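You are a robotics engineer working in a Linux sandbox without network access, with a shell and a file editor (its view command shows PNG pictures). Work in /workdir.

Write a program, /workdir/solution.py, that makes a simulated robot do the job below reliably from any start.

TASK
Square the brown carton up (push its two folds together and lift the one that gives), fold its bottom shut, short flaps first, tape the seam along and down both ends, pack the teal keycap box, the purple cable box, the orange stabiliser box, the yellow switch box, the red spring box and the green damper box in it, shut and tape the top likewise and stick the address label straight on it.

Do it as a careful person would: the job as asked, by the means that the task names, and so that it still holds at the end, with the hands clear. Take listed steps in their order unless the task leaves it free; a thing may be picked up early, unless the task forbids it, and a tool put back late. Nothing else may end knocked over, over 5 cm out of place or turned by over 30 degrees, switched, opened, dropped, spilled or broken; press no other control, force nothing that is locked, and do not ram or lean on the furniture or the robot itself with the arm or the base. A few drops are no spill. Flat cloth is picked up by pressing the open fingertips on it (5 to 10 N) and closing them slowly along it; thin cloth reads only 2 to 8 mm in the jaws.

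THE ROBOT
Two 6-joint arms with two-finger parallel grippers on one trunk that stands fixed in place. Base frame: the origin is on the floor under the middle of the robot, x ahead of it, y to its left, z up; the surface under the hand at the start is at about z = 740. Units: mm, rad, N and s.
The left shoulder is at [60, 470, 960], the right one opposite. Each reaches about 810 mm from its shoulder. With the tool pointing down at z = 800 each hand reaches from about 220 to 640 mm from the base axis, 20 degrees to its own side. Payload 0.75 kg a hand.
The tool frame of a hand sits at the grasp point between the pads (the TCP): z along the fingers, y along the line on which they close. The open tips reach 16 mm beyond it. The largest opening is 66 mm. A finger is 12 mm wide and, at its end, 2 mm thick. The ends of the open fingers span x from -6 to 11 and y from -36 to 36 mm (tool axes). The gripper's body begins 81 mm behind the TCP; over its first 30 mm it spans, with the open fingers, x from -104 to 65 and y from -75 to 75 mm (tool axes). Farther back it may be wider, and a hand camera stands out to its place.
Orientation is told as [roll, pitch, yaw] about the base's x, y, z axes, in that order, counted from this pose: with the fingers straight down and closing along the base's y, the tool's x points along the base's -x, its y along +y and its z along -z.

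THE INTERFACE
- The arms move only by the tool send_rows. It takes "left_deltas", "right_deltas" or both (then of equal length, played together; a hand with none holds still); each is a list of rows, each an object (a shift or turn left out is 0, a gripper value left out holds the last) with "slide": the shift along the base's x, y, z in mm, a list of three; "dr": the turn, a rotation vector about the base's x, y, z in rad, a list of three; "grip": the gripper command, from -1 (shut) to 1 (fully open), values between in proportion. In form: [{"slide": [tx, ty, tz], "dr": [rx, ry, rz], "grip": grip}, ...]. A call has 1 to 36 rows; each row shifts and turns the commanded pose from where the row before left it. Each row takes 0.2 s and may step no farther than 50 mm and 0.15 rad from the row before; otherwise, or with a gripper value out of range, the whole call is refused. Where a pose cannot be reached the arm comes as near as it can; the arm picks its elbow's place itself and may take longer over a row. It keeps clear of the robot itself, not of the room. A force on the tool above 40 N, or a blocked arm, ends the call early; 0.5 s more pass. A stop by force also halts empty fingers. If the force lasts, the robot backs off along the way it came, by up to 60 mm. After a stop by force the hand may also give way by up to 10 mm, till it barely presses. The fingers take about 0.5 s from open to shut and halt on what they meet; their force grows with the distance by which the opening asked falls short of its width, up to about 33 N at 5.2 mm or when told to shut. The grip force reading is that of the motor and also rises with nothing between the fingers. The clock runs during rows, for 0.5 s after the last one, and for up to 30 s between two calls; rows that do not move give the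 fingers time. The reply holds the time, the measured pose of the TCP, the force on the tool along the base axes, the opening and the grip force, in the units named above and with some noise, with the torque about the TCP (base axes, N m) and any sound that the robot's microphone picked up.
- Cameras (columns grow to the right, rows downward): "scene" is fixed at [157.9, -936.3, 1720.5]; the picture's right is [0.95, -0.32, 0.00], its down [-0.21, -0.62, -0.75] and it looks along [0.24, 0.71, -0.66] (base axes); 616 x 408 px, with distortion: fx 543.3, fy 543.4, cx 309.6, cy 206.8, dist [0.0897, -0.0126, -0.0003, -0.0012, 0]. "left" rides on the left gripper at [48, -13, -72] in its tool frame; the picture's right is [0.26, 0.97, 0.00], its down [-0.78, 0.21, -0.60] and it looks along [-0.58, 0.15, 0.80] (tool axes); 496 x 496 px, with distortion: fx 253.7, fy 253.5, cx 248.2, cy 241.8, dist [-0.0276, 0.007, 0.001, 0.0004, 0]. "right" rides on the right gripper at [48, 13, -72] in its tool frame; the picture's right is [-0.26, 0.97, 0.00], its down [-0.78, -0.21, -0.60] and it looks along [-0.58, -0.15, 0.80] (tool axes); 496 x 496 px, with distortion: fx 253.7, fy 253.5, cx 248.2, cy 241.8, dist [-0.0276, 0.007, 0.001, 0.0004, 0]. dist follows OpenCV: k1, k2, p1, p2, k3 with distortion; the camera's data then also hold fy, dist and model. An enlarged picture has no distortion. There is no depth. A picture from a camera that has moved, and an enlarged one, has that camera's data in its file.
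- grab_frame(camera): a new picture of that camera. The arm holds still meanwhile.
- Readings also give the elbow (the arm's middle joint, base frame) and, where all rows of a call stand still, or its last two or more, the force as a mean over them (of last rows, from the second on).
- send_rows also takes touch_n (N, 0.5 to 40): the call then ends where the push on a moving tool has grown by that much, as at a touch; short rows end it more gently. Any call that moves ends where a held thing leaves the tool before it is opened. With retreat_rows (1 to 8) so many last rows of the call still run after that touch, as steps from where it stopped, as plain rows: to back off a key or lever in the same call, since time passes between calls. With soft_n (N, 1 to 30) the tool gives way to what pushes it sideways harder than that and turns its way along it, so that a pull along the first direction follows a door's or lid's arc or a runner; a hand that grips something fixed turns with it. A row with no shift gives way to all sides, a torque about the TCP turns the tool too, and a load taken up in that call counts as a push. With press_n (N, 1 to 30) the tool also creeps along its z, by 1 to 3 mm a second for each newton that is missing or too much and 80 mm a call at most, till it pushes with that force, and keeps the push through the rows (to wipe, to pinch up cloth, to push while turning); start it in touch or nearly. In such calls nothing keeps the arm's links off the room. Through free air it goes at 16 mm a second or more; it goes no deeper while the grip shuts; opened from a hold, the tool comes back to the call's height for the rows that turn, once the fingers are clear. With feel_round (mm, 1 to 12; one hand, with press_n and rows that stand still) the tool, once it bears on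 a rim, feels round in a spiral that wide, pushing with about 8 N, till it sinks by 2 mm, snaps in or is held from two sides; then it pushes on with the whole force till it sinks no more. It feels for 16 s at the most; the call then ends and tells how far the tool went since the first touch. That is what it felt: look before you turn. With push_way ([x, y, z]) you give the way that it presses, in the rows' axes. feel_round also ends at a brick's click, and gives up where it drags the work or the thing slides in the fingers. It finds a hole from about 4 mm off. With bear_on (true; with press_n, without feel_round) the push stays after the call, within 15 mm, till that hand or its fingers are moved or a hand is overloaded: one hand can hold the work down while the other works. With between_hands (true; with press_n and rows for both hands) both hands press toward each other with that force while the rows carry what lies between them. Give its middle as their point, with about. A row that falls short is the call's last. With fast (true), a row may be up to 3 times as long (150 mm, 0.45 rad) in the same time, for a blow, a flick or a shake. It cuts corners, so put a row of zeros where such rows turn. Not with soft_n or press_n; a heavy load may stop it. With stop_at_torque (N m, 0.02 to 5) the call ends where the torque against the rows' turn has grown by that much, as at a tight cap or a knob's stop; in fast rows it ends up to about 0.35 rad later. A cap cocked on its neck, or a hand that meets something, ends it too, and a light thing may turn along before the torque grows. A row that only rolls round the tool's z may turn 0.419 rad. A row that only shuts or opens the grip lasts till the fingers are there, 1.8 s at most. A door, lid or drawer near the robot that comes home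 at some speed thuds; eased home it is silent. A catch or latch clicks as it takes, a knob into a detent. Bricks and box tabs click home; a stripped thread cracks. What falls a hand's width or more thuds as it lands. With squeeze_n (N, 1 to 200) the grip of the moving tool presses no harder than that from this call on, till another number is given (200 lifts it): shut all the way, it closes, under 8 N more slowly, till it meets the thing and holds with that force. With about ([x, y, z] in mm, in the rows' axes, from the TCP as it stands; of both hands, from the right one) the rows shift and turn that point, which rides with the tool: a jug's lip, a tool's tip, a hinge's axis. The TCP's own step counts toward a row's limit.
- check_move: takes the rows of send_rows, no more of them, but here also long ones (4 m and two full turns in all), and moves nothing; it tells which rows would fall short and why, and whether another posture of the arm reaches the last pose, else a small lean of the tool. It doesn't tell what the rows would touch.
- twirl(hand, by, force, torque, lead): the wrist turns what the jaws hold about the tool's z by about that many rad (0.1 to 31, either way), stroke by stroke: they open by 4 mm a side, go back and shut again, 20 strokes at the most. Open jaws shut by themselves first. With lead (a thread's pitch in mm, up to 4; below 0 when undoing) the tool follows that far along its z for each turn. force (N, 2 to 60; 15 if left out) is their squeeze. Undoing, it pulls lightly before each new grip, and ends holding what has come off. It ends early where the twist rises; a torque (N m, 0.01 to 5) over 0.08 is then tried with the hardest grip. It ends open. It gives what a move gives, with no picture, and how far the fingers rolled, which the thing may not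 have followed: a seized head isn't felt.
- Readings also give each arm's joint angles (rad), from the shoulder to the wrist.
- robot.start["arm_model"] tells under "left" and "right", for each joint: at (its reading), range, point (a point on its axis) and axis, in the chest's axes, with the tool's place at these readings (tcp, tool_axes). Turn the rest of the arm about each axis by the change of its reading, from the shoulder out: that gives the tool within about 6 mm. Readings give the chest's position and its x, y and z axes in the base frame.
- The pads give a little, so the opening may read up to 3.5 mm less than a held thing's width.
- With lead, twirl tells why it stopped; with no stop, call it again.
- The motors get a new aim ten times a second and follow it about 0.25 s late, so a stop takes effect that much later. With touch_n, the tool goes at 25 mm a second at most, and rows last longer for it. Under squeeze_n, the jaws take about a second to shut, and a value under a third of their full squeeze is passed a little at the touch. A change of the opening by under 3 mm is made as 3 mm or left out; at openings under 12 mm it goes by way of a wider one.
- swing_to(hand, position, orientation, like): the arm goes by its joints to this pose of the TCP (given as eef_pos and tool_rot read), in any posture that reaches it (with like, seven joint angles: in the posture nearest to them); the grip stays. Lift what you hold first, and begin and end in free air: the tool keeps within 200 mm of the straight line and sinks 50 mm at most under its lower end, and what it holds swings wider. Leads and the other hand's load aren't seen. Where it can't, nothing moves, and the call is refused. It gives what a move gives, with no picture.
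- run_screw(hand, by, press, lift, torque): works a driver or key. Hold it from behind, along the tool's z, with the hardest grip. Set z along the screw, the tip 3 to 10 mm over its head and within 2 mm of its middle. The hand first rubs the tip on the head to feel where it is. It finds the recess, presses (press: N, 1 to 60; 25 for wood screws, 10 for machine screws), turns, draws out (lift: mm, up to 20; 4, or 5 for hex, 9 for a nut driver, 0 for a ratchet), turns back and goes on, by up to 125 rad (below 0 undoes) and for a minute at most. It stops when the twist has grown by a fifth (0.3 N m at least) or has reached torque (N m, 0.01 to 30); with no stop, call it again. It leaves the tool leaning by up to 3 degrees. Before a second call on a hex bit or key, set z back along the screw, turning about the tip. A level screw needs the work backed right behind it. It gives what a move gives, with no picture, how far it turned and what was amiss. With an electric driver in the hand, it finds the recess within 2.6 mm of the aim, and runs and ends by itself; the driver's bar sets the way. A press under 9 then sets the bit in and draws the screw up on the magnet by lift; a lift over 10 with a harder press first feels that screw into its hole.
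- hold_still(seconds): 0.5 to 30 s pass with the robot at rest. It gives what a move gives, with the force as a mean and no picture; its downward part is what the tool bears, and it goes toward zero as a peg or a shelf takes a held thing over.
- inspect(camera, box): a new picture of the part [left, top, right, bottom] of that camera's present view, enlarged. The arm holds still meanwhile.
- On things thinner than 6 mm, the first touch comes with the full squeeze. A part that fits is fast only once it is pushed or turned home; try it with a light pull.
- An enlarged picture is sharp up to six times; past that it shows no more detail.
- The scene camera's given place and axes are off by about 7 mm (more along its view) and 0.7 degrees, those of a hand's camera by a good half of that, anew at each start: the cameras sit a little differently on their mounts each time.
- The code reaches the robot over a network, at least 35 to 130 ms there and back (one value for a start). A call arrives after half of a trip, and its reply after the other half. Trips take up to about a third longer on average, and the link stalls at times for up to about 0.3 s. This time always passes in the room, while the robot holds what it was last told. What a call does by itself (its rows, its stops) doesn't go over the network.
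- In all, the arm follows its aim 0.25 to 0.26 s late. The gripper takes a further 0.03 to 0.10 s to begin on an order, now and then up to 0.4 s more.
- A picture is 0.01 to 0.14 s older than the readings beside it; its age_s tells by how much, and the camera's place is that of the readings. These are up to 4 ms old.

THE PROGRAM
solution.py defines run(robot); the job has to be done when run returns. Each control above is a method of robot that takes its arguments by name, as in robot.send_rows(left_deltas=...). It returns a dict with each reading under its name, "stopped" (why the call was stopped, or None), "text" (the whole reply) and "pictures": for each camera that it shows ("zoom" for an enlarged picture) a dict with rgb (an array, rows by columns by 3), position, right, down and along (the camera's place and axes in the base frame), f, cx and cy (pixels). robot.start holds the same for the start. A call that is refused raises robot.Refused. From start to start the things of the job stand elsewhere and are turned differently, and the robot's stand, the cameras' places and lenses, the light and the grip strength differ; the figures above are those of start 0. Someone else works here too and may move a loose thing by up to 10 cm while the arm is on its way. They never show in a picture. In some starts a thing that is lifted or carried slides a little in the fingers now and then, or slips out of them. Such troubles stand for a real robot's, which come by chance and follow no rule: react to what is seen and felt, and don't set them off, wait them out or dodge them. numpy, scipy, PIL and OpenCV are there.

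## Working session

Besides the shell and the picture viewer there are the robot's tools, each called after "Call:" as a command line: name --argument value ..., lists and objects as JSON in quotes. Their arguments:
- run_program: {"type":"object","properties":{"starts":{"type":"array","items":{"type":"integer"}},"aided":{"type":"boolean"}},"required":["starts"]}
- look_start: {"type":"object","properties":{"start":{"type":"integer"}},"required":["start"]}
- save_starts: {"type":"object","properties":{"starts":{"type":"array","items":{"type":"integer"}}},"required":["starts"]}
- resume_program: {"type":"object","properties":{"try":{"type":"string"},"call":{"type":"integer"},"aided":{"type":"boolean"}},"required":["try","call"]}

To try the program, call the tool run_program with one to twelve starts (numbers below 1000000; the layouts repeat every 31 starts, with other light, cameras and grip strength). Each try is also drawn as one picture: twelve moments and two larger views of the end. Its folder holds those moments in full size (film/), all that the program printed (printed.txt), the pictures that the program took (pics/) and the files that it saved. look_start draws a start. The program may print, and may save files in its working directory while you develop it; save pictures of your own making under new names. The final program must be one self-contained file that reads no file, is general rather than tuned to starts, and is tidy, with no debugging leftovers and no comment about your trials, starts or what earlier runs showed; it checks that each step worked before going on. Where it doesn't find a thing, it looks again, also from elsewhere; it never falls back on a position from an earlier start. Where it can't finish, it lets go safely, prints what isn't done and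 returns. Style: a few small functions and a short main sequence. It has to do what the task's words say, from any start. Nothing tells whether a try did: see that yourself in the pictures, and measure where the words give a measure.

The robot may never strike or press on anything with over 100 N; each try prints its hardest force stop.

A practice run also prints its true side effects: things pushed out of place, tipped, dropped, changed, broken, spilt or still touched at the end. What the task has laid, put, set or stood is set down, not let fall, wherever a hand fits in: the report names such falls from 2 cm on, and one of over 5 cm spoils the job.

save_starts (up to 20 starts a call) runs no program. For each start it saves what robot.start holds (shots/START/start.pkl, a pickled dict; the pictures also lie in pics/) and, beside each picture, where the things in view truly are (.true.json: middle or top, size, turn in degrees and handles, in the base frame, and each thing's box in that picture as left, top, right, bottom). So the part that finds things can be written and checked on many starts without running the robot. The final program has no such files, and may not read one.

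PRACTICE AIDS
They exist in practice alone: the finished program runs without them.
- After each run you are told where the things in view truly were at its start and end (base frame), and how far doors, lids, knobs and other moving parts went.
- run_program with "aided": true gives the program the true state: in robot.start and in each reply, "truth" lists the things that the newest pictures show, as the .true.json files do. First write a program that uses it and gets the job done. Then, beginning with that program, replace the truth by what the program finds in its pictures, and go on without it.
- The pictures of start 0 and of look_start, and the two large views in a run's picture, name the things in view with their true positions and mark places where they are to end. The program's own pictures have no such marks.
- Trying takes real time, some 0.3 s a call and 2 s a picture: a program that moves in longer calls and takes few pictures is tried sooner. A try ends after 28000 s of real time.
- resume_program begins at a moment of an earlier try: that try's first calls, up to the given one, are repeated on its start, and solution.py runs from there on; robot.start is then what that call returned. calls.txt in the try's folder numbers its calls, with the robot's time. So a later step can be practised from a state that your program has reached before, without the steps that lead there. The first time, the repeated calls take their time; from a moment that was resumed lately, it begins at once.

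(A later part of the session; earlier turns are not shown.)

```bash
cd /workdir; cat src/d_ways.py
```

```text
from c_things import *


# ---------------------------------------------------------------- ways for the hands: lists of poses, some with a push

LEANS = sorted(product(range(-48, 49, 12), range(-32, 33, 8)), key=lambda lean: lean[0] ** 2 + 2 * lean[1] ** 2)          # pitch and sideways
SLOTS = {"teal": (63, 28, 0, 0, 30), "purple": (63, -28, 0, 0, 30), "orange": (-14, 0, 0, 90, 0),          # x, y, height and yaw in the
         "yellow": (58, 28, 36, 0, 14), "red": (58, -28, 36, 0, 14), "green": (0, 0, 36, 90, 0)}          # carton; grasp off the middle
GUN_GRASP = frame(pointing(0, 41, 180), (-45, -17, -1))
LABEL_GRASP = tip_at((-38, -10, 0), pointing(40, 0, 90))
PEELING = frame(rot_y(np.radians(30)), (-25, 0, 0)) @ frame(p=(25, 0, 0)) @ LABEL_GRASP          # the label's end gets bent upward


def looks(arm, point, distance):
    """Poses from which the hand's camera sees a point, a little above the middle of its picture."""
    bearing = heading(point - arm.shoulder)
    return [frame(R @ about([1, 0, 0], -12), point - distance * R[:, 2]) @ inverse(arm.eye)
            for steep, swing in ((52, 0), (52, -25), (65, 0), (52, 25), (40, 0), (80, 0))
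            for R in (pointing(bearing + swing * arm.sign, steep, roll) for roll in (-90, 90))]


def box_grasps(pitch, side, off=0):
    """Tool poses on a box, from either end, the camera toward its longer part."""
    return [frame(about(UP, yaw) @ about([1, 0, 0], side)) @ frame(pointing(0, 90 - pitch, 180), (-off, 0, 13 + abs(side) / 10)) for yaw in (0, 180)]


def lowering(spot):
    """The ways of a thing down on a spot, either way round."""
    return [[shifted(spot @ level(0, 0, 0, yaw), lift * UP) for lift in (85, 22, 0)] for yaw in (0, 180)]


def dragging(arm, start, end):
    """Press on the flat carton and slide it from one pose of its middle to another."""
    spot = blend(start, end, 0.5)[:3, :3].T @ [0, -105 * arm.sign, 0] + 3 * UP
    R = pointing(heading(apply(start, spot) - arm.shoulder), 65)
    tips = [tip_at(apply(blend(start, end, t), spot), R) for t in np.linspace(0, 1, 6)]
    return [shifted(tips[0], 50 * UP), shifted(tips[0], 8 * UP), *[(T, -9 * UP) for T in tips], tips[-1], shifted(tips[-1], 50 * UP)]


def at_fold(F, dip, slide=0, push=0, lift=0):
    """The left fingertips against the fold that stays on the table. F lies under the middle of the lowest wall."""
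    return F @ tip_at((slide - 117, 0, 1 + lift), pointing(0, dip, -90)), F[:3, :3] @ [push, 0, -4 * (push > 0) * (lift == 0)]


def rising_fold(skew, slide, push):
    """The place of the fold that gives, and a push from it toward the other fold."""
    fold = vec(115 + 160 * np.cos(np.radians(skew)), 0, 3 + 160 * np.sin(np.radians(skew)))
    return fold + [slide, 0, 0], push * unit(vec(-115, 0, 3) - fold)


def lifting(F, skew, slide=0, push=0, lift=0):
    """The shut right fingertips against the fold that gives."""
    fold, force = rising_fold(skew, slide + 3, push)
    return F @ tip_at(fold + (lift - 3) * UP, pointing(180, np.interp(skew, [20, 70], [62, 52]))), F[:3, :3] @ force


def cradling(F, skew, dip, slide=0, push=0, lift=0, down=0):
    """The right hand, 50 mm open, round the fold that has risen."""
    (fold, force), (t, d) = rising_fold(skew, slide + 3, push), np.radians([skew, dip])
    upper = fold + [-50 * (np.sin(d) + np.cos(d) / np.tan(max(t, d))), 0, 3 + lift]
    return F @ tip_at(upper, pointing(180, dip, 90), TIP + [0, 25, 0]), F[:3, :3] @ force - down * UP


def pinching(arm, B):
    """Fingers round the flap of the left wall, leaning toward the hand's own end of it."""
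    return B @ frame(pointing(90 + 90 * arm.sign, 56), (35 * arm.sign, 81.5, 113))


def on_flap(B, side, angle, point, R, push=0):
    """The fingertips at a point of a flap (along it, inward, out from its hinge), turned by R in the axes of its wall."""
    W = wall(B, side)
    hinge = flap(W, side, angle)
    return tip_at(apply(hinge, point), W[:3, :3] @ R), push * hinge[:3, 1]


def tucking(arm, B):
    """Fold the short flap at the hand's own end deep into the carton, so that it springs back to level only."""
    def at(angle, off=6, push=1.0):
        radius, dip = (np.interp(angle, [0, 45, 90, 152], values) for values in ([62, 55, 44, 34], [28, 32, 52, 82]))
        return on_flap(B, FAR if arm.sign > 0 else NEAR, angle, (0, -off, radius), pointing(90, dip, 90 * arm.sign), push * 270 / radius)

    way = [at(0, 35, 0), at(0, 10, 0), *[at(angle) for angle in (10, 25, 45, 60, 75, 90, 110, 130, 152)]]
    return way, [at(angle, 10, 0) for angle in (125, 100, 75)] + [shifted(at(75)[0], 80 * UP)]


def holding_down(B):
    """Fold the far flap with the side of the right fingers and press it on the boxes under it; as many poses as in tucking."""
    def at(angle, off=8, push=0, down=0):
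        radius, along, dip = (np.interp(angle, [0, 45, 98], values) for values in ([62, 55, 50], [0, -10, -30], [58, 62, 74]))
        T, force = on_flap(B, FAR, angle, (along, -off, radius), pointing(0, dip, 180), push)
        return T, force - down * UP

    way = [at(0, 35), at(0, 12), *[at(angle, 8, 4.5) for angle in (15, 30, 45, 60, 75, 90)], *[at(98, 3, 0, 16)] * 3]
    return [shifted(way[0][0], 50 * UP)] + way


def spreading(arm, B):
    """Bend the long flap on the hand's own side outward."""
    def at(angle, inward=4, radius=55, push=0):
        R = pointing(90, np.interp(-angle, [0, 90], [55, 75]), 90 * arm.sign)
        return on_flap(B, RIGHT if arm.sign > 0 else LEFT, angle, (0, inward, radius), R, push)

    way = [at(0, 35, 120), at(0, 35), at(0, 8), *[at(angle, push=-4.5) for angle in range(-20, -101, -20)]]
    return way, [at(-75, 8), at(-55, 15), shifted(at(-55, 15)[0], 70 * UP)]


def closing(arm, carton):
    """Fold the long flap on the hand's own side down on the short ones."""
    def at(angle, off=7, push=0):
        R = pointing(90, np.interp(angle, [-30, 30, 90], [18, 25, 30]))
        return on_flap(carton.pose(), side, angle, (0, -off, 58), R, push)

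    side = RIGHT if arm.sign > 0 else LEFT
    start = carton.flaps[side]
    first = at(start, 25)[0]
    way = [backed(first, 45), first, *[at(angle, 7, 4.5) for angle in np.linspace(start + 8, 78, 8)], at(90, 5, 6)]
    return way, [at(65, 12), at(40, 25), backed(at(40, 25)[0], 50)]


def clamping(arm, start, end, over):
    """Clamp the carton between the open hands and carry it from start to end, turning it over on the way if asked to."""
    def at(axis, dip, half_turns=0.0, off=0, push=13, down=0):
        T = axis @ frame(rot_y(np.pi * half_turns)) @ tip_at((0, -arm.sign * (83 + off), 0), pointing(90 * arm.sign, dip, 180))
        return T, arm.sign * push * axis[:3, 1] - down * UP

    first, last, high = shifted(start, (15 - 30 * over) * UP), shifted(end, 15 * UP), level(420, 0, TABLE + 185, -8)
    dip, way = 14 - 28 * over, [at(shifted(first, 18 * UP), 12)]
    if over:
        way += [at(blend(first, high, 0.7), 4), *[at(high, 0, t) for t in np.linspace(0, 1, 13)], at(blend(last, high, 0.6), -4, 1)]
    way = [at(shifted(first, 50 * UP), 14, 0, 45, 0), at(first, 14, 0, 14, 0), at(first, 14), *way, at(shifted(last, 18 * UP), dip, over)]
    return way, [at(last, dip, over, down=1), at(last, dip, over, 14, 0), at(shifted(last, 60 * UP), dip, over, 45, 0)]


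def stowing(arm, B, name):
    """The ways of a box into its slot, from either end of it; where the arm would be too short, the box leans toward it."""
    def at(short, aside, lift, end):
        box = B @ level(x - short, y + aside, height - 25 + lift, yaw + end)
        lean = np.clip((arm.stretch(box @ arm.hold) - 578) / 210, 0, 0.3)
        return frame(turn(lean * unit(np.cross(UP, arm.shoulder - box[:3, 3]))) @ box[:3, :3], box[:3, 3])

    x, y, height, yaw, off = SLOTS[name]
    short = 8 if x > 60 else 0
    steps = ((short, max(0, 25 - y), 160 - height), (short, 0, 105 - height), (short, 0, 12), (0, 0, 0))
    return [[at(*step, end) for step in steps] for end in ((0,) if off else (0, 180))]


def rolling(B, x, z, lean):
    """The pose of the tape gun with its roller at this place over the seam and its handle leaning toward the near end."""
    return B @ frame(rot_z(-np.pi / 2) @ about([1, 0, 0], lean) @ rot_y(np.pi / 2), (x, 0, z)) @ inverse(ROLLER)


def straddling(B):
    """The open left fingers press both long flaps down at the near end, and later leave to the side."""
    way = [(B @ tip_at((-70, y, z), pointing(0, 45, 180)), -down * UP)
           for y, z, down in ((0, 130, 0), (0, 75, 2), (0, 53, 8), (0, 53, 14), (0, 75, 0), (80, 85, 0), (150, 120, 0))]
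    return way[:4], way[4:]


def steadying(B):
    """The shut left fingers press on the shut carton beside the seam, and later leave."""
    way = [(B @ tip_at((-10, y, z), pointing(-75, 40)), -down * UP) for y, z, down in ((150, 130, 0), (65, 70, 0), (62, 51, 3), (62, 51, 18))]
    return way, way[2::-1]


def laying(B, rise, lift=0):
    """The pose of the held end of the label, when its free end lies on the right half of the top and rises by this angle."""
    return B @ frame(rot_y(np.radians(rise)), (79, -38, 52 + lift)) @ frame(rot_y(np.radians(31 - rise)), (-76, 0, 0)) @ frame(p=(19, 0, 0))


def dabbing(B, x, y):
    """The shut left fingers press on the top."""
    return [(B @ tip_at((x, y, z), pointing(-100, 62, -90)), -down * UP) for z, down in ((68, 0), (54, 8), (54, 8), (68, 0))]
```

```bash
cd /workdir; head -c 29000 src/e_job.py
```

```text
from d_ways import *


# ---------------------------------------------------------------- the job

LOOKOUTS = np.radians([[33, 12, 75, 21, 104, 90], [31, 6, 81, 48, 75, 61], [51, -2, 89, 3, 67, 118], [68, 1, 113, -19, 61, 71],
                       [22, 3, 76, -7, 96, -40], [-9, -21, 104, 0, 98, -29], [-23, -36, 137, 70, 75, 21]])
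REST = np.radians([10, -30, 105, 0, 75, 0])
PACKING = level(368, 38, TABLE + 50, -15)          # where the open carton is within reach for packing and for taping


def require(condition, complaint):
    if not condition:
        raise Failed(complaint)


class Watcher(Rig):
    """The robot and what it knows of the things before it. A thing that is not among the obstacles is held or lost."""

    def __init__(self, robot):
        super().__init__(robot)
        self.at, self.table, self.carton, self.outcomes = {}, None, None, []

    def view(self, arm):
        return View(self.robot.grab_frame(camera=arm.side)["pictures"][arm.side], arm)

    def look(self, arm, point, distance=390):
        poses = [T for T in looks(arm, point, distance) if any(self.clearance(arm, q) > 30 for q in arm.postures(T))]
        require(poses, f"the {arm.side} hand finds no place to look from")
        self.travel(arm, *[[T] for T in poses], grip=None if arm.holds else 1)
        return self.view(arm)

    def rest(self, arm):
        self.travel(arm, [arm.true(REST)])

    def note(self, name, pose):
        self.at[name], self.obstacles[name] = pose, placed(pose, bulk(name))
        return pose

    def survey(self):
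        """Look the table over from many sides, which also shows how the arms err, and find every thing."""
        views = []
        for q in LOOKOUTS:
            self.play({arm: arm.sweep(q) for arm in self.arms}, free=True)
            views += [self.view(arm) for arm in self.arms]
        require(calibrate(self.arms, views) > 200, "the pictures share too little to tell where the hands are")
        for arm in self.arms:
            arm.white = np.median([view.white / view.white[1] for view in views if view.arm is arm], axis=0)
        for view in views:
            view.balance()
        self.table = table_top(views)
        too_high = np.median([self.search(name, views)[2, 3] - THINGS[name][2] - TABLE for name in (*BOXES, "gun")])
        for arm in self.arms:
            arm.base = shifted(arm.base, -too_high * UP)
        for view in views:
            view.place()
        for name in THINGS:
            self.search(name, views)
        flat, _ = self.at.pop("flat carton"), self.obstacles.pop("flat carton")
        cartons = [Carton(None).moved(flat @ level(0, 0, 0, yaw) @ frame(p=(-80, 0, 75))) for yaw in (0, 180)]
        self.adopt(max((carton.match(views) for carton in cartons), key=lambda found: found[0])[1])

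    def search(self, name, views=()):
        """Find a thing anywhere on the table, looking from more and more places."""
        views, anywhere = list(views), np.maximum.accumulate(self.table) & (PLAN[..., 0] < 770)
        places = [self.at[name][:2, 3]] * (name in self.at) + [(480, 330), (480, -330), (450, 60), (450, -60), (330, 420), (620, 380), (400, -480)]
        while True:
            pose = locate(name, views, anywhere, TABLE, self.at.get(name)) if views else None
            if pose is not None:
                return self.note(name, pose)
            require(places, f"found no {name} thing")
            x, y = places.pop(0)
            views.append(self.look(self.arms[int(y < 0)], vec(x, y, TABLE), 380))

    def recheck(self, arm, name):
        """Look at a thing from where the hand is, and make sure that it has not been moved."""
        before, _ = self.at[name], self.obstacles.pop(name)
        pose = locate(name, [self.view(arm)], around(before[:3, 3], 130), before[2, 3] - THINGS[name][2], before)
        require(pose is not None, f"the {name} thing is gone")
        self.note(name, pose)
        require(np.linalg.norm(pose[:3, 3] - before[:3, 3]) < 18 and pose[:3, 0] @ before[:3, 0] > 0.98, f"the {name} thing has been moved")

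    def adopt(self, carton):
        self.carton, self.outcomes, self.obstacles["carton"] = carton, [], [carton.bulk()]

    def see_carton(self, *arms):
        """Look at the carton, and tell from the pictures whether it is as before or one of the outcomes of the last move."""
        options = self.outcomes + [self.carton]
        self.obstacles["carton"] = [options[0].bulk()]
        for distance in (390, 470, 330):
            views = [self.look(arm, options[0].bulk()[0][:3, 3], distance) for arm in arms or self.arms]
            found = [carton.match(views) for carton in options]
            if max(share for share, _ in found) < 0.6:
                found += [carton.moved(seek(carton.blocks(), "card", views, 120, 35) @ carton.pose()).match(views) for carton in options]
            share, carton = max(found, key=lambda option: option[0])
            if share > 0.55:
                self.adopt(carton)
                return carton
        raise Failed("the carton is not as it should be")

    def hold(self, arm, name, hold):
        arm.carry(name, hold, corners(bulk(name)), *LOADS[name])

    def seat(self, arm):
        """Measure how the held thing sits in the hand."""
        view, name = self.view(arm), arm.holds
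        tool = view.pose @ inverse(arm.eye @ arm.mount)
        x, _, length = fit(lambda x: placed(tool @ nudge(x) @ inverse(arm.hold), THINGS[name][1]), "cool" if name == "gun" else name,
                           [view], np.zeros(6), [0.02, 0.1, 0.02, 8, 2, 8], (30, 20, 10, 5, 3))
        if length > 35:
            self.hold(arm, name, arm.hold @ inverse(nudge(x)))

    def perform(self, ways, step=12, free=False):
        """Bring the shut hands to their ways and move them along these together."""
        for arm, way in ways.items():
            self.travel(arm, way, grip=-1)
        self.together(ways, step, free)

    def wait(self, seconds):
        self.robot.hold_still(seconds=seconds)


class Mover(Watcher):
    """Takes things and puts them down."""

    def approach(self, arm, name, holds, far, near, grip=1):
        """Bring the open hand to a thing in the best of these grasps, looking on the way, and give that grasp."""
        hold = holds[self.travel(arm, *[[backed(self.at[name] @ H, back) for back in (far, 0)] for H in holds], grip=grip)]
        for _ in range(2):
            self.recheck(arm, name)
            self.settle(arm, backed(self.at[name] @ hold, near))
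        self.go(arm, self.at[name] @ hold, step=10)
        return hold

    def take(self, arm, name, holds, seated=None):
        """Pick a box or the tape gun up. seated: the grasp that results, if the thing rights itself in the fingers."""
        far, near, squeeze, least, most = (100, 50, 200, 17, 27) if name == "gun" else (60, 36, 20, 30, 50)
        hold = self.approach(arm, name, holds, far, near)
        del self.obstacles[name]
        require(least < self.grip(arm, -1, squeeze) < most, f"the fingers missed the {name} thing")
        self.hold(arm, name, hold if seated is None else seated)
        self.go(arm, shifted(self.at[name] @ hold, (far + 15) * UP), step=12, free=True)
        require(arm.gap > least, f"the {name} thing slipped")

    def put(self, arm, *ways):
        """Carry the held thing along the best of these ways of its own and set it down at the end."""
        name, way = arm.holds, ways[self.travel(arm, *[[pose @ arm.hold for pose in way] for way in ways])]
        require(arm.gap > 17, f"the {name} thing slipped")
        self.seat(arm)
        tools = [pose @ arm.hold for pose in way]
        self.go(arm, *tools[1:-1], free=True)
        self.go(arm, (tools[-1], -(2 + 0.7 * arm.weight) * UP), step=7)
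        arm.carry()
        self.grip(arm, 0.6)
        self.note(name, way[-1])
        self.go(arm, backed(tools[-1], 55), *tools[-3::-1], free=True)

    def put_back(self, arm):
        name = arm.holds
        self.put(arm, *(lowering(self.gun_place)[:1] if name == "gun" else lowering(self.at[name])))

    def let_go(self):
        """Draw the hands clear of whatever they touch, and put back what they hold."""
        for arm in self.arms:
            if arm.holds not in LOADS or arm.gap < 17:
                if arm.holds or 0.8 < arm.gap < 40:
                    self.grip(arm, arm.gap / 33 - 0.4)
                arm.carry()
                arm.anchor()
                if self.clearance(arm, arm.q) < 25:
                    T = shifted(backed(arm.true(), 45), 5 * UP)
                    self.go(arm, T, shifted(T, 70 * UP), free=True)
        for arm in self.arms:
            if arm.holds:
                self.put_back(arm)

    def can_hold(self, arm, name, T, more=()):
        """Whether the open hand can be at T, with nothing but the named thing near it."""
        return (max(arm.stretch(T), arm.stretch(backed(T, 60))) < 590 and bool(arm.postures(T))
                and distance(self.things(name) + list(more), apply(T, HULL)).min() > 2)

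    def grasps(self, arm, name, box, leans=LEANS, off=0, more=()):
        """The leans in which the arm can take a box, the most upright first, each with the tool's poses on the box."""
        for lean in leans:
            holds = [H for H in box_grasps(*lean, off) if self.can_hold(arm, name, box @ H, more)]
            if holds:
                yield lean, holds

    def carry(self, arm, name, spots):
        """Move a box to the first of the spots that its hand can reach."""
        options = list(self.grasps(arm, name, self.at[name]))
        for spot in spots:
            for (pitch, _), holds in options:
                seated = box_grasps(pitch, 0)[0]
                ways = [way for way in lowering(spot) if self.can_hold(arm, name, way[-1] @ seated) and arm.stretch(way[0] @ seated) < 610]
                if ways:
                    self.take(arm, name, holds, seated)
                    return self.put(arm, *ways)
        raise Failed(f"there is no room within reach for the {name} box")

    def free_spots(self, name, room, standing, leans):
        """Places on the table, outside the room that the work needs, from which the left hand can take a box."""
        half, others = THINGS[name][1][0][1], self.things(name)
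        gaps = distance([(T, size + 999 * UP) for T, size in others + room], cells(TABLE).reshape(-1, 3)).reshape(self.table.shape)
        found = []
        for yaw in (90, 0, 45, 135):
            needed = footprint([(HERE, half), (HERE, vec(12, 36, 1))], yaw) < 8
            fits = cv2.erode(((gaps > 0) & self.table).astype(np.uint8), needed.astype(np.uint8), borderValue=0)[::2, ::2]
            found += [(x - 2 * y + 15 * (yaw != 90), level(x, y, TABLE + half[2], yaw)) for x, y in PLAN[::2, ::2][fits > 0] if x > 285 and y > 0]
        for _, spot in sorted(found, key=lambda option: option[0]):
            if any(self.grasps(self.left, name, spot, leans, SLOTS[name][4], standing)):
                yield spot


class Job(Mover):
    """The steps of the task. Each can be begun again after a mishap."""

    def recover(self):
        """Get the hands clear and find out anew where things are."""
        self.let_go()
        if self.carton is not None:
            self.see_carton()
            for name in set(self.at) - set(self.obstacles):
                self.search(name)

    def plan_work(self):
        """Choose where the carton is to lie and stand, clear of the tape gun."""
        edge = apply(self.at["gun"], ROLL[:3, 3])[1] + 54
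        fold = max(edge + 50, -250)
        self.flat, self.slide, self.gun_place = level(400, fold + 195, TABLE + 8, -90), max(65, fold + 215), None
        self.standing = level(385, max(15, edge + 138), TABLE + 129, -90)
        self.taping = level(385 - 0.6 * max(0, edge + 147), max(-20, edge + 127), TABLE + 129, -22)

    def middle(self):
        """The middle of the flat carton."""
        return level(*self.carton.place) @ frame(p=(80, 0, -75))

    def clear_room(self):
        """Set aside the boxes that lie where the carton and the hands need room, or where the left hand cannot get at them."""
        left, standing = self.left, [block(PACKING, (-125, -155, -50), (125, 155, 130))]
        room = [(blend(self.middle(), self.flat, t), vec(205, 136, 50)) for t in np.linspace(0, 1, 6)] + standing
        room += [block(self.flat, (-345, -48, -50), (0, 48, 50)), block(self.flat, (self.slide - 330, -110, -50), (0, 110, 50)),
                 block(PACKING, (-40, 0, -50), (40, 245, 50))]
        for name in sorted(BOXES, key=lambda name: -self.at[name][1, 3]):
            if not any(self.grasps(left, name, self.at[name])):
                spot = apply(self.middle(), np.clip(apply(inverse(self.middle()), [380, 30, 0]), [-140, -70, 22], [140, 70, 22]))
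                self.carry(self.right, name, [level(*spot, yaw) for yaw in (45, 20, 70, 0, 90, 135)])
                self.rest(self.right)
            if distance(room, corners(self.obstacles[name])).min() < 0 or not any(self.grasps(left, name, self.at[name], more=standing)):
                self.carry(left, name, chain(*[self.free_spots(name, room, standing, leans) for leans in (LEANS[:1], LEANS[:25])]))

    def lay_ready(self):
        """Slide the flat carton to where it is to be squared up."""
        for _ in range(9):
            if self.carton.stands_at(self.flat @ frame(p=(-80, 0, 0)), 14, 5):
                return
            start = self.middle()
            turning = np.clip(heading(start[:3, :3].T @ self.flat[:3, 0]), -40, 40)
            end = level(*self.flat[:2, 3], start[2, 3], self.carton.place[3] + turning)
            self.outcomes = [self.carton.moved(end @ frame(p=(-80, 0, 75)))]
            self.perform({arm: dragging(arm, start, end) for arm in self.arms}, 15, free=True)
            self.see_carton()
        raise Failed("the flat carton does not slide into place")

    def break_open(self):
        """Push the folds of the flat carton together and lift the one that gives."""
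        left, right, F = self.left, self.right, level(*self.carton.place[:2], TABLE, self.carton.place[3]) @ frame(p=(-10, 0, 0))
        steps = [(2, 0, 55), (2, 8, 55), (12, 10, 55), (13, 22, 55), (20, 18, 55), (32, 10, 55), (50, 5, 50), (70, 4, 46), (85, 4, 43)]
        self.outcomes = [self.carton.moved(shifted(F, 83 * UP), skew=skew) for skew in (32, 60)]
        self.perform({left: [at_fold(F, 55, lift=45), at_fold(F, 55, lift=3), *[at_fold(F, dip, 0, push) for _, push, dip in steps]],
                      right: [lifting(F, 2, 24, lift=45), lifting(F, 2, 24), *[lifting(F, skew, 0, push) for skew, push, _ in steps]]}, 7)
        self.wait(3)
        self.go(right, *[lifting(F, skew, 0, 2) for skew in (75, 60)], lifting(F, 45, 15), lifting(F, 32, 30), free=True)
        self.go(left, at_fold(F, 50, -15, lift=5), at_fold(F, 55, -30, lift=60), free=True)

    def bend_over(self):
        """Raise the half open carton and bend it on so far that it springs back to square."""
        left, right, skew = self.left, self.right, min(self.carton.skew, 80)
        F = level(*self.carton.place[:2], TABLE, self.carton.place[3])
        slide = max(0, self.slide - 80 + apply(inverse(F), self.flat[:3, 3])[0])
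        steps = [(max(a, skew), part * slide) for a, part in ((0, 0), (45, 0), (62, 0), (70, 0), (82, 0.3), (92, 1))]
        ways = {left: [at_fold(F, 55, -14, lift=45), at_fold(F, 55, -14, lift=4), *[at_fold(F, 60 - a / 5.5, x, 4, 4 + (a > 65)) for a, x in steps]],
                right: [cradling(F, skew, 65, 25, lift=50), cradling(F, skew, 65, 25),
                        *[cradling(F, a, np.interp(a, [70, 92], [65, 60]), x, 4) for a, x in steps]]}
        beyond = [cradling(F, skew, 58, slide, 2, down=down) for skew, down in ((97, 12), (110, 11), (125, 9), (135, 7))]
        self.outcomes = [self.carton.moved(F @ frame(p=(x, 0, 83)), skew=skew) for x, skew in ((slide + 15, 90), (slide, 55), (slide / 2, 50))]
        self.travel(left, ways[left], grip=-1)
        self.travel(right, ways[right] + beyond, grip=0.515)
        right.carry(point=TIP + [0, 25, 0])
        self.together(ways, 10)
        self.go(right, beyond[0], step=6)
        self.go(left, at_fold(F, 45, slide - 35, lift=30), at_fold(F, 60, slide - 200, lift=120), step=25, free=True)
        self.go(right, *beyond[1:], step=8)
        self.wait(5)
        self.go(right, *[cradling(F, skew, 58, slide, down=1) for skew in (125, 110, 95)], cradling(F, 85, 55, slide + 20, lift=45), free=True)
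        right.carry()

    def square_up(self):
        for _ in range(5):
            if abs(self.carton.skew - 90) < 8:
                return
            if self.carton.skew < 15:
                self.lay_ready()
                self.break_open()
            else:
                self.bend_over()
            self.see_carton()
        raise Failed("the carton does not stay square")

    def stand(self, arm, goal):
        """Take the carton by a long flap and carry it, just clear of the table, till it stands bottom up at goal."""
        carton, way = self.carton, []
        for t in np.linspace(0, 1, 9):
            tilt, T = carton.tilt * (1 - t), blend(level(*carton.place), goal, t)
            T[2, 3] = TABLE + 12 + 129 * np.cos(np.radians(tilt)) + 83 * np.sin(np.radians(tilt))
            way.append(pinching(arm, T @ frame(about([1, 0, 0], tilt))))
        T, self.outcomes = pinching(arm, carton.pose()), [carton.moved(goal, tilt=0)]
        self.travel(arm, [shifted(backed(T, 50), 12 * UP), T] + way, grip=0.4)
        self.settle(arm, shifted(backed(T, 42), 9 * UP))
        self.go(arm, backed(T, 22), T, step=12)
        require(0.8 < self.grip(arm, -1) < 7, "the fingers missed the flap")
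        self.go(arm, *way)
        self.go(arm, pinching(arm, goal), step=6)
        self.grip(arm, 0.2)
        self.settle(arm, backed(arm.true(), 70))
        require(self.see_carton().stands_at(goal, 25, 12) and self.carton.tilt == 0, "the carton does not stand at its place")

    def stand_up(self):
        if self.carton.tilt:
            self.stand(self.right, self.standing)

    def expect_folds(self, sides, angle):
        self.outcomes = [self.carton.folded(some, angle) for some in (sides, sides[:1], sides[1:])]

    def fold(self, ways, sides, angle):
        """Bend two flaps at once, hold them till the creases have set, and see that they spring back to about this angle."""
        self.expect_folds(sides, angle)
        self.perform({arm: way for arm, (way, _) in ways.items()})
        self.wait(5)
        self.together({arm: back for arm, (_, back) in ways.items()}, free=True)
        require(np.abs(self.see_carton().flaps[sides] - angle).max() < 22, "a flap is not folded")

    def fold_short_flaps(self):
        self.fold({arm: tucking(arm, self.carton.pose()) for arm in self.arms}, SHORT, 92)

    def fold_long_flaps(self):
        if self.carton.flaps[LEFT] < 20 and not self.carton.stands_at(self.taping, 15, 8):
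            self.rest(self.right)
            self.stand(self.left, self.taping)
        self.fold({arm: closing(arm, self.carton) for arm in self.arms}, LONG, 50)

    def roll(self, B, *places, push=(0, 0), step=7):
        """Take the roller through these places, pushing along the seam and upward with these forces."""
        self.sounds = ""
        self.go(self.right, *[(rolling(B, *place) @ self.right.hold, B[:3, [0, 2]] @ push) for place in places], step=step)

    def start_tape(self, B):
        """Stick the end of the tape on the far wall and draw it up to the edge."""
        for force in (9, 11, 13):
            self.roll(B, (160, 40, 15), (150, 5, 5), (138, 0, 5), step=12)
            self.roll(B, (128, 0, 5), (128, 40, 12), push=(-force, 0), step=4)
            if "rip" in self.sounds:
                return self.roll(B, (118, 68, 20), (108, 70, 20), step=5)
        raise Failed("the tape does not take")

    def cut_tape(self, B):
        """Tip the gun till its blade meets the tape, which is kept taut."""
        for x, z, lean in ((-128, 0, 46), (-130, 0, 39), (-132, 0, 32), (-135, 2, 25), (-138, 5, 18)):
            self.roll(B, (x, z, lean), push=(11, -1))
            if "snap" in self.sounds:
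                return self.roll(B, (-165, z, lean), (-175, 90, lean), step=12)
        raise Failed("the tape was not cut")

    def tape(self):
        """Run the tape up the far end, along the seam and down the near end, and cut it."""
        left, right, place = self.left, self.right, PACKING if self.carton.under else self.taping
        if not self.carton.stands_at(place, 22, 9):
            self.move_carton(place)
        try:
            self.take(right, "gun", [GUN_GRASP])
        finally:
            if self.gun_place is None and right.holds:
                self.gun_place = self.at["gun"]
        self.seat(right)
        B = self.see_carton(left).pose()
        way, aside = straddling(B)
        self.travel(left, way + aside, grip=1)
        self.settle(left, way[0][0])
        self.go(left, *way[1:], step=8)
        self.outcomes = [self.carton.folded(LONG, 90)]
        self.obstacles["carton"] = [self.outcomes[0].bulk()]
        self.travel(right, [rolling(B, *place) @ right.hold for place in
                            ((160, 95, 30), (160, 40, 15), (150, 5, 5), (115, 65, 15), (0, 65, 15), (-115, 65, 45), (-130, -10, 55), (-130, -10, 30))])
        self.seat(right)
        self.start_tape(B)
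        self.roll(B, (108, 63, 20), (-5, 63, 15), push=(0, -12))
        self.go(left, *aside, step=12)
        way, back = steadying(B)
        self.travel(left, way, grip=-1)
        self.go(left, *way[1:], step=10)
        self.roll(B, (-105, 63, 45), push=(0, -12))
        self.roll(B, (-130, 60, 52), push=(0, -6))
        self.roll(B, (-135, 36, 54))
        self.roll(B, (-128, 36, 54), (-128, 3, 53), push=(12, -1), step=5)
        self.cut_tape(B)
        self.go(left, *back, free=True)
        self.rest(left)
        self.put_back(right)
        require(self.see_carton().flaps[LONG].min() > 80, "the tape does not hold the flaps down")

    def move_carton(self, goal, over=False):
        """Carry the carton to goal between the open hands."""
        carton = self.carton
        ways = {arm: clamping(arm, carton.pose(), goal, over) for arm in self.arms}
        self.outcomes = [carton.moved(goal, skew=180 - carton.skew, flaps=np.zeros(4), under=90) if over else carton.moved(goal)]
        for arm, (way, back) in ways.items():
            self.travel(arm, way + back, grip=0.7)
        self.together({arm: way for arm, (way, _) in ways.items()}, 18)
        self.together({arm: back for arm, (_, back) in ways.items()}, 8, free=True)
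        self.see_carton()

    def turn_over(self):
        if not self.carton.under:
            self.move_carton(PACKING, over=True)
        require(self.carton.under, "the carton is not turned over")
        if not self.carton.stands_at(PACKING, 15, 7):
            self.move_carton(PACKING)

    def spread_flaps(self):
        self.fold({arm: spreading(arm, self.carton.pose()) for arm in self.arms}, LONG, -57)

    def pack(self, name):
        left, off, standing = self.left, SLOTS[name][4], self.obstacles["carton"]
        if not any(self.grasps(left, name, self.at[name], LEANS[:1], off)):
            self.carry(left, name, self.free_spots(name, standing, standing, LEANS[:1]))
        _, holds = next(self.grasps(left, name, self.at[name], LEANS[:1], off), (None, None))
        require(holds, f"the {name} box is out of reach")
        self.take(left, name, holds, box_grasps(0, 0, off)[0])
        self.put(left, *stowing(left, self.see_carton(self.right).pose(), name))

    def shut_top(self):
        """Fold the short flaps, and hold the far one down till a long flap lies on it."""
        left, right, B = self.left, self.right, self.see_carton().pose()
        if self.carton.flaps[LEFT] > 20:
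            return self.fold({arm: closing(arm, self.carton) for arm in self.arms}, LONG, 50)
        way, back = tucking(left, B)
        self.perform({left: way[:1] + way, right: holding_down(B)})
        self.wait(5)
        self.go(left, *back, free=True)
        self.adopt(self.carton.folded(SHORT, 92))
        self.expect_folds(LONG, 50)
        way, back = closing(left, self.carton)
        self.perform({left: way})
        T = holding_down(B)[-1][0]
        self.go(right, T, backed(T, 110), free=True)
        other, away = closing(right, self.carton)
        self.perform({right: other})
        self.wait(5)
        self.together({left: back, right: away}, free=True)
        require(self.see_carton().flaps[LONG].min() > 25, "a long flap is not folded")

    def take_label(self):
        """Pinch the end of the label that stands out from the feeder, and peel it off."""
        right = self.right
        self.approach(right, "label", [PEELING], 60, 42, 0.6)
        T, out = self.at["label"] @ PEELING, -self.at["label"][:3, 0]
        self.grip(right, -1)
        self.go(right, *[shifted(T, back * out + lift * UP) for back, lift in ((0, 15), (15, 45), (30, 120))], step=6, free=True)
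        right.carry("label", LABEL_GRASP, [[50, y, -30] for y in (-38, 38)], 0, (-38, 0, 0), (-38, 0, 0))

    def stick_label(self):
        """Lay the label on the top, free end first, and press it down."""
        left, right, B = self.left, self.right, self.carton.pose()
        self.take_label()
        hover, press = laying(B, 42, 15), dabbing(B, 45, -38)
        self.travel(left, [backed(press[0][0], 130), *press], grip=1)
        self.travel(right, [laying(B, rise, lift) @ LABEL_GRASP for rise, lift in ((42, 40), (42, 15), (0, 0))])
        self.go(right, hover @ LABEL_GRASP, free=True)
        x, _, length = fit(lambda x: bent_label(hover @ level(*x[:4]), x[4]), "white", [self.view(left)], [0, 0, 0, 0, 12], [4, 4, 1.5, 6, 8])
        require(length > 20, "the label is not in the hand")
        hold = inverse(level(*x[:4])) @ LABEL_GRASP
        self.go(right, *[laying(B, rise) @ hold for rise in (42, 32, 21, 10, 0)], step=6)
        self.grip(left, -1)
        self.go(left, *press[:3], step=8)
        self.grip(right, -0.65)
        right.carry()
        T = laying(B, 0) @ hold
        self.go(right, backed(T, 32), shifted(backed(T, 45), 70 * UP), step=8, free=True)
        self.rest(right)
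        self.go(left, press[3])

    def smooth_label(self):
        """Press the label down all over, and see that it lies straight."""
        left, B = self.left, self.carton.pose()
        self.perform({left: [step for x in (22, -16, 60) for y in (-38, -14, -62) for step in dabbing(B, x, y)]}, 10)
        self.settle(left, backed(left.true(), 80))
        middle = apply(B, [22, -38, 52])
        label = locate("label", [self.look(left, middle, 300)], around(middle, 40), middle[2] - 75, level(*middle, self.carton.place[3]))
        require(label is not None and label[:3, 0] @ B[:3, 0] > 0.99, "the label does not lie straight on the carton")
        self.rest(left)


def attempt(job, step):
    """Do a step; after a mishap get clear, look again and begin it anew. Tells whether it is done."""
    for number in range(7):
        try:
            if number:
                job.recover()
            step()
            return True
        except (Failed, job.robot.Refused) as reason:
            print("Mishap:", reason)
    return False


def plan_of(job):
    return [("look round", job.survey), ("choose the places", job.plan_work), ("make room", job.clear_room),
            ("square the carton up", job.square_up), ("stand it on its top", job.stand_up),
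            ("fold the short flaps", job.fold_short_flaps), ("fold the long flaps", job.fold_long_flaps), ("tape the bottom", job.tape),
            ("turn the carton over", job.turn_over), ("open it wide", job.spread_flaps),
            *[(f"pack the {name} box", lambda name=name: job.pack(name)) for name in BOXES],
            ("shut the top", job.shut_top), ("tape the top", job.tape),
            ("stick the label on", job.stick_label), ("smooth it down", job.smooth_label)]


def run(robot):
    job = Job(robot)
    steps = plan_of(job)
    for number, (_, step) in enumerate(steps):
        if not attempt(job, step):
            with suppress(Failed, robot.Refused):
                job.let_go()
            print("Not done:", ", ".join(name for name, _ in steps[number:]))
            return
    print("The carton is packed, taped and labelled.")
```

```bash
cd /workdir; tail -c +29001 src/e_job.py
```

```text
(no output)
```

```bash
cd /workdir; cat harness.py
```

```text
"""development only: logging, resuming, dry runs"""
import sys,pickle,glob,os,time,traceback
sys.path.insert(0,'/workdir/src'); sys.path.insert(0,'/workdir')
import a_core,b_see,c_things,d_ways,e_job
from e_job import *
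del run
np.set_printoptions(precision=1,suppress=True,linewidth=220)
def _box(lo,hi,d=9):
    g=np.stack(np.meshgrid(*[np.linspace(a,b,max(2,int((b-a)/d)+1)) for a,b in zip(lo,hi)],indexing='ij'),-1).reshape(-1,3)
    return g[((g==lo)|(g==hi)).any(1)]
BODY=np.r_[_box((-28,-76,-110),(28,76,-81)),_box((-30,-35,-230),(30,35,-110)),_box((-104,-25,-150),(-30,25,-108)),_box((30,-25,-95),(65,25,-72))]
def fingers(gap=0):
    return np.array([[x*(6+.22*(16-z))+2.5,s*(gap/2+t*(2+.25*(16-z))),z] for z in np.linspace(16,-75,14) for x in (-1,0,1) for s in (-1,1) for t in (0,1)])
class Counted:
    def __init__(s,robot,n=0): s._r=robot; s.n=n; s.start=robot.start; s.Refused=robot.Refused; s.t=robot.start.get('time',0)
    def __getattr__(s,k):
        f=getattr(s._r,k)
        def g(**kw):
            s.n+=1; r=f(**kw); s.t=r.get('time',s.t); return r
        return g
def tname(t):
    n=t['name']
    return 'gun' if 'gun' in n else 'label' if n=='address label' else n.split()[0] if n.endswith('box') else n
def cartontruth(truth,guess):
    """B pose, skew and flaps nearest to the guess"""
    import dv
    E=[t for t in truth if t['name'].startswith('brown carton') and 'inside' not in t['name']]
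    if len(E)<3: return None
    K,th,e=dv.cartonpose(E); t=np.radians(th); K=K@frame(p=(0,80*np.cos(t),80-80*np.sin(t)))
    B=K@frame(np.array([[0,0,-1],[-1,0,0],[0,1,0.]]))
    B=max((B@frame(about(a,d)) for a,d in (([1,0,0],0),([1,0,0],180),([0,1,0],180),([0,0,1],180))),key=lambda T:np.trace(T[:3,:3].T@guess[:3,:3]))
    return B,th,' '.join(sorted(''.join(w[0] for w in t['name'].split()[2:4])+'%d'%t['now'] for t in E if t['name'].endswith('flap') and t['now']))
STATES={}
class Dev(Job):
    verbose=rolls=False; sounds=''
    def setup(s): s.truth={}; s.fresh={}; s.shots=[]
    def say(s,*a): print('%5.0f'%s.robot.t,*a,flush=True)
    def view(s,arm):
        r=s.robot.grab_frame(camera=arm.side); p=r['pictures'][arm.side]; v=View(p,arm); s.got(r)
        s.shots.append(dict(t=s.robot.t,side=arm.side,q=arm.q,pose=v.pose,white=arm.white,truth=r.get('truth'),carton=pickle.dumps(s.carton),at=dict(s.at),pic={**p,'rgb':cv2.imencode('.png',p['rgb'])[1]}))
        return v
    def got(s,r):
        for t in r.get('truth') or []: s.truth[tname(t)]=s.fresh[tname(t)]=t
    def scene(s,point=None,r=170):
        if isinstance(s.robot._r,Fake): return
        if point is None: s.got(s.robot.grab_frame(camera='scene')); return
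        p=s.cam; x=np.array([p['right'],p['down'],p['along']])@(np.array(point)-p['position']); u=x[:2]/x[2]*p['f']+[p['cx'],p['cy']]; k=r*p['f']/x[2]
        s.got(s.robot.inspect(camera='scene',box=[int(v) for v in (max(0,u[0]-1.5*k),max(0,u[1]-k),min(615,u[0]+1.5*k),min(407,u[1]+k))]))
    def peek(s,tag='',r=190):
        if isinstance(s.robot._r,Fake): return
        s.scene(s.carton.pose()[:3,3],r); c=cartontruth(s.fresh.values(),s.carton.pose())
        if c: s.say('  peek',tag,c[0][:3,3].round(),'yaw %.0f'%heading(c[0][:3,0]),'tilt %.0f'%np.degrees(np.arccos(c[0][2,2])),'skew %.0f'%c[1],c[2],*['%s %s %d'%(n[0],apply(inverse(c[0]),t['centre']).round().astype(int),(t['yaw']-heading(c[0][:3,0])+45)%90-45) for n,t in s.fresh.items() if n in BOXES and np.abs(apply(inverse(c[0]),t['centre'])[:2]).max()<115])
    def send(s,rows,**o):
        ok=super().send(rows,**o); s.fresh={}
        for l in s.reply['text'].split('\n'):
            if l and not(s.rolls and l.startswith('heard')) and l!='heard: snap rip' and not l.startswith(('left_','right_','time','chest','left joints','right joints','stops so')) and l!='heard: rip' and 'rip, rip' not in l: s.say('   >>',l[:130])
        return ok
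    def play(s,paths,grips=None,free=False,**o):
        want={a:a.true(p[-1][:6]) for a,p in paths.items()}; f=s.robot._r
        if isinstance(f,Fake): f.check(s,paths,grips)
        ok=super().play(paths,grips,free,**o)
        s.keep()
        if s.verbose:
            for a in paths: s.say('    ',a.side[0],apply(a.true(),TIP).round(),'err',(apply(a.true(),TIP)-apply(want[a],TIP)).round(),'F',a.force.round(),'gap',a.gap)
        return ok
    def note(s,name,pose):
        t=s.fresh.get(name) or (s.truth.get(name) if s.carton is None else None)
        if t and 'centre' in t:
            e=pose[:3,3]-t['centre']; a=(heading(pose[:3,0])-t['yaw']+45)%90-45
            if s.verbose or np.abs(e).max()>5 or abs(a)>3: s.say('  note',name,pose[:3,3].round(),'err',e,'%.1f'%a)
        return super().note(name,pose)
    def see_carton(s,*arms,**k):
        if isinstance(s.robot._r,Fake):
            s.obstacles['carton']=[s.carton.bulk()]
            for a in arms: s.look(a,s.carton.bulk()[0][:3,3])
            return s.carton.pose()
        n=len(s.shots); old=Carton.match; shares=[]
        def m(c,*a,**kw): shares.append(old(c,*a,**kw)); return shares[-1]
        Carton.match=m
        try: B=super().see_carton(*arms,**k)
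        finally:
            Carton.match=old; c=s.carton; B=c.pose(); T={t['name']:t for x in s.shots[n:] for t in x['truth'] or []}; g=cartontruth(T.values(),B)
            s.say('  carton',c.place.round(),'skew %.0f'%c.skew,c.flaps.round(),np.round(shares,2).tolist(),*(['| err',B[:3,3]-g[0][:3,3],np.degrees(turn_of(B[:3,:3]@g[0][:3,:3].T)),'skew %.0f'%g[1],g[2]] if g else []))
        return B
    def seat(s,arm,name,colour,hold):
        H=super().seat(arm,name,colour,hold); d=H[:3,3]-hold[:3,3]; a=np.degrees(turn_of(H[:3,:3]@hold[:3,:3].T))
        if s.verbose or H is hold or np.abs(d).max()>6 or np.abs(a).max()>6: s.say('  seat',name,d.round(),a.round())
        return H
    def roll(s,B,*places,**k):
        super().roll(B,*places,**k)
        if not s.rolls or isinstance(s.robot._r,Fake): return
        import dv
        R=s.right; G=R.true()@inverse(s.hold); p=places[-1]; s.scene(apply(B,[p[0],0,30]),70); t=s.fresh.get('gun'); x=''
        if t: Gt=dv.gunpose(t,G[:3,:3]); x=apply(inverse(B),Gt[:3,3]).round(),round(-np.degrees(np.arcsin(B[:3,0]@Gt[:3,0])))
        s.say(s.robot.n,p,'read',apply(inverse(B)@G,ROLLER[:3,3]).round(),'true',*x,R.gap,s.sounds.replace('heard: ','')[:30]); s.keep()
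    def keep(s):
        if not isinstance(s.robot._r,Fake): STATES[s.robot.n]=pickle.dumps({k:v for k,v in s.__dict__.items() if k not in('robot','reply','shots')})
    def wait(s,seconds):
        super().wait(seconds)
        if s.verbose: s.peek('held')
    def save(s,tag):
        s.keep()
        s.say('==',tag,'done at call',s.robot.n)
class Fake:
    class Refused(Exception): pass
    def __init__(s,n):
        import tools
        s.start=tools.load(n); s.truth=tools.truth(n); s.t=0; s.gap={'left':66,'right':66}; s.n=n; s.worst={}
    def reply(s):
        r=dict(s.start); r['time']=s.t; r['text']=''; r['stopped']=None
        for a in s.job.arms:
            T=a.forward(a.goal); r[a.side+'_eef_pos']=T[:3,3]; r[a.side+'_tool_rot']=Rotation.from_matrix(T[:3,:3]@np.diag([-1,1,-1])).as_euler('xyz')
            r[a.side+'_joint angles']=np.insert(a.goal,2,0); r[a.side+'_finger_gap']=s.gap[a.side]
        return r
    def send_rows(s,**k):
        caller=[f.name for f in traceback.extract_stack()]
        for h in s.gap:
            for row in k.get(h+'_deltas',[]):
                if 'grip' in row: s.gap[h]=33*(row['grip']+1) if row['grip']>-1 else 44 if 'take' in caller else 22 if 'take_gun' in caller else 2.4 if 'stand' in caller else 0
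        s.t+=.5+.2*len(k.get('left_deltas') or k.get('right_deltas')); r=s.reply()
        if 'tape' in ' '.join(caller): r['text']='heard: snap rip'
        return r
    def grab_frame(s,**k): return s.reply()
    def hold_still(s,seconds): s.t+=seconds; return s.reply()
    def check(s,job,paths,grips):
        from scipy.spatial import cKDTree
        st=[f for f in traceback.extract_stack() if f.filename.endswith('e_job.py')]; where='>'.join(f'{f.name}:{f.lineno}' for f in st[-2:]); m=max(map(len,paths.values()))
        P={a:resample([np.r_[a.goal,a.push],*paths[a]],np.linspace(0,1,m//2+2))[:,:6] if a in paths else [a.goal]*(m//2+2) for a in job.arms}; w={}
        def low(k,v): w[k]=min(w.get(k,999),v)
        obs=job.things('carton'); cb=job.carton.blocks() if job.carton else None
        for i in range(m//2+2):
            pts={a:np.r_[apply(a.true(P[a][i]),np.r_[BODY,fingers(s.gap[a.side])]),a.outline(P[a][i])[len(HULL):]] for a in job.arms}
            low('hands',cKDTree(pts[job.left]).query(pts[job.right])[0].min())
            for a in paths:
                q=P[a][i]; b=pts[a][:len(BODY)]; k=a.side[0]
                low(k+'stretch',605-a.stretch(a.true(q))); low(k+'limit',np.degrees(np.minimum(q-LIMITS[:,0],LIMITS[:,1]-q).min())+5); low(k+'table',b[:,2].min()-TABLE+10)
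                low(k+'shelf',min(np.maximum(pts[a][:,0]-x,pts[a][:,2]-z).min() for x,z in SHELF)+5)
                if obs: low(k+'things',distance(obs,b).min()+5)
                if cb: low(k+'carton',distance(cb,b).min()+5)
        for a in paths: low(a.side[0]+'jump',25-np.degrees(np.abs(np.diff([a.goal]+[p[:6] for p in paths[a]],axis=0)).max()))
        bad={k:int(v) for k,v in w.items() if v<12}
        if bad: print('      !',where,bad)
def dry(n,steps):
    f=Fake(n); j=Dev(Counted(f)); j.setup(); f.job=j; T={tname(t):t for t in f.truth.values()}; c=T['brown carton']
    lab=np.array(T['label']['centre']); G=T.get('gun') or dict(centre=[495-50*(n in(3,6,18,23)),{18:-403}.get(n,-271+50*round((lab[1]+400)/50*.8)),769],yaw=10)
    F=level(*c['centre'],c['yaw'])@frame(p=(80,0,6)); edge=max(max(T[b]['centre'][1] for b in BOXES)+40,G['centre'][1]+780)
    things={b:level(*T[b]['centre'],T[b]['yaw']) for b in BOXES}; things.update(gun=level(*G['centre'],G['yaw']),label=level(*lab,T['label']['yaw']+90)); things['flat carton']=F
    e_job.locate=lambda name,*a: j.at.get(name,things[name]); e_job.calibrate=lambda *a:999; e_job.table_top=lambda v:(PLAN[...,0]>260)&(PLAN[...,0]<660)&(PLAN[...,1]<edge)
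    Carton.match=lambda c,*a,**k:.9-.1*abs(c.place[3]+90)/180; e_job.fit=lambda shape,colour,views,x,*a:(np.array(x,float),.9,99)
    v=View(f.start['pictures']['left'],j.left); v.balance=lambda:0
    def view(a): w=__import__('copy').copy(v); w.arm=a; return w
    j.view=view; j.save=lambda tag:0
    play(j,steps)
def play(j,steps):
    try:
        for k,st in enumerate(steps):
            if callable(st): st(j); continue
            getattr(j,st.rstrip('2'))(); j.save(st)
        j.say('END')
    except Exception as e:
        j.say('FAILED',repr(e),' < '.join(f'{f.name}:{f.lineno}' for f in traceback.extract_tb(e.__traceback__)[::-1][:6]))
    finally:
        if j.shots: pickle.dump(j.shots,open('shots.pkl','wb'))
        if STATES and not isinstance(j.robot._r,Fake): pickle.dump(STATES,open('states.pkl','wb'))
def start(robot,steps,src=None,verbose=False):
    if src:
        if isinstance(src[1],str): d,n=pickle.load(open(f'/workdir/runs/{src[0]}/state_{src[1]}.pkl','rb'))
        else: n=src[1]; d=pickle.loads(pickle.load(open(f'/workdir/runs/{src[0]}/states.pkl','rb'))[n])
        j=Dev.__new__(Dev); j.__dict__.update(d); j.robot=Counted(robot,n); j.reply=robot.start; j.shots=[]; j.obstacles={k:v if isinstance(v,list) else [v] for k,v in j.obstacles.items()}
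    else:
        j=Dev(Counted(robot)); j.setup(); j.cam={k:v for k,v in robot.start['pictures']['scene'].items() if k!='rgb'}
    j.verbose=verbose; play(j,steps)
STEPS=['survey','plan_work','clear_room','square_up','shut_bottom','tape','turn_over','spread','pack','shut_top','tape2','stick_label']
if __name__=='__main__':
    for n in (range(31) if sys.argv[1]=='all' else map(int,sys.argv[1].split(','))):
        print('--- start',n); dry(n,STEPS[:int(sys.argv[2])] if len(sys.argv)>2 else STEPS)
```

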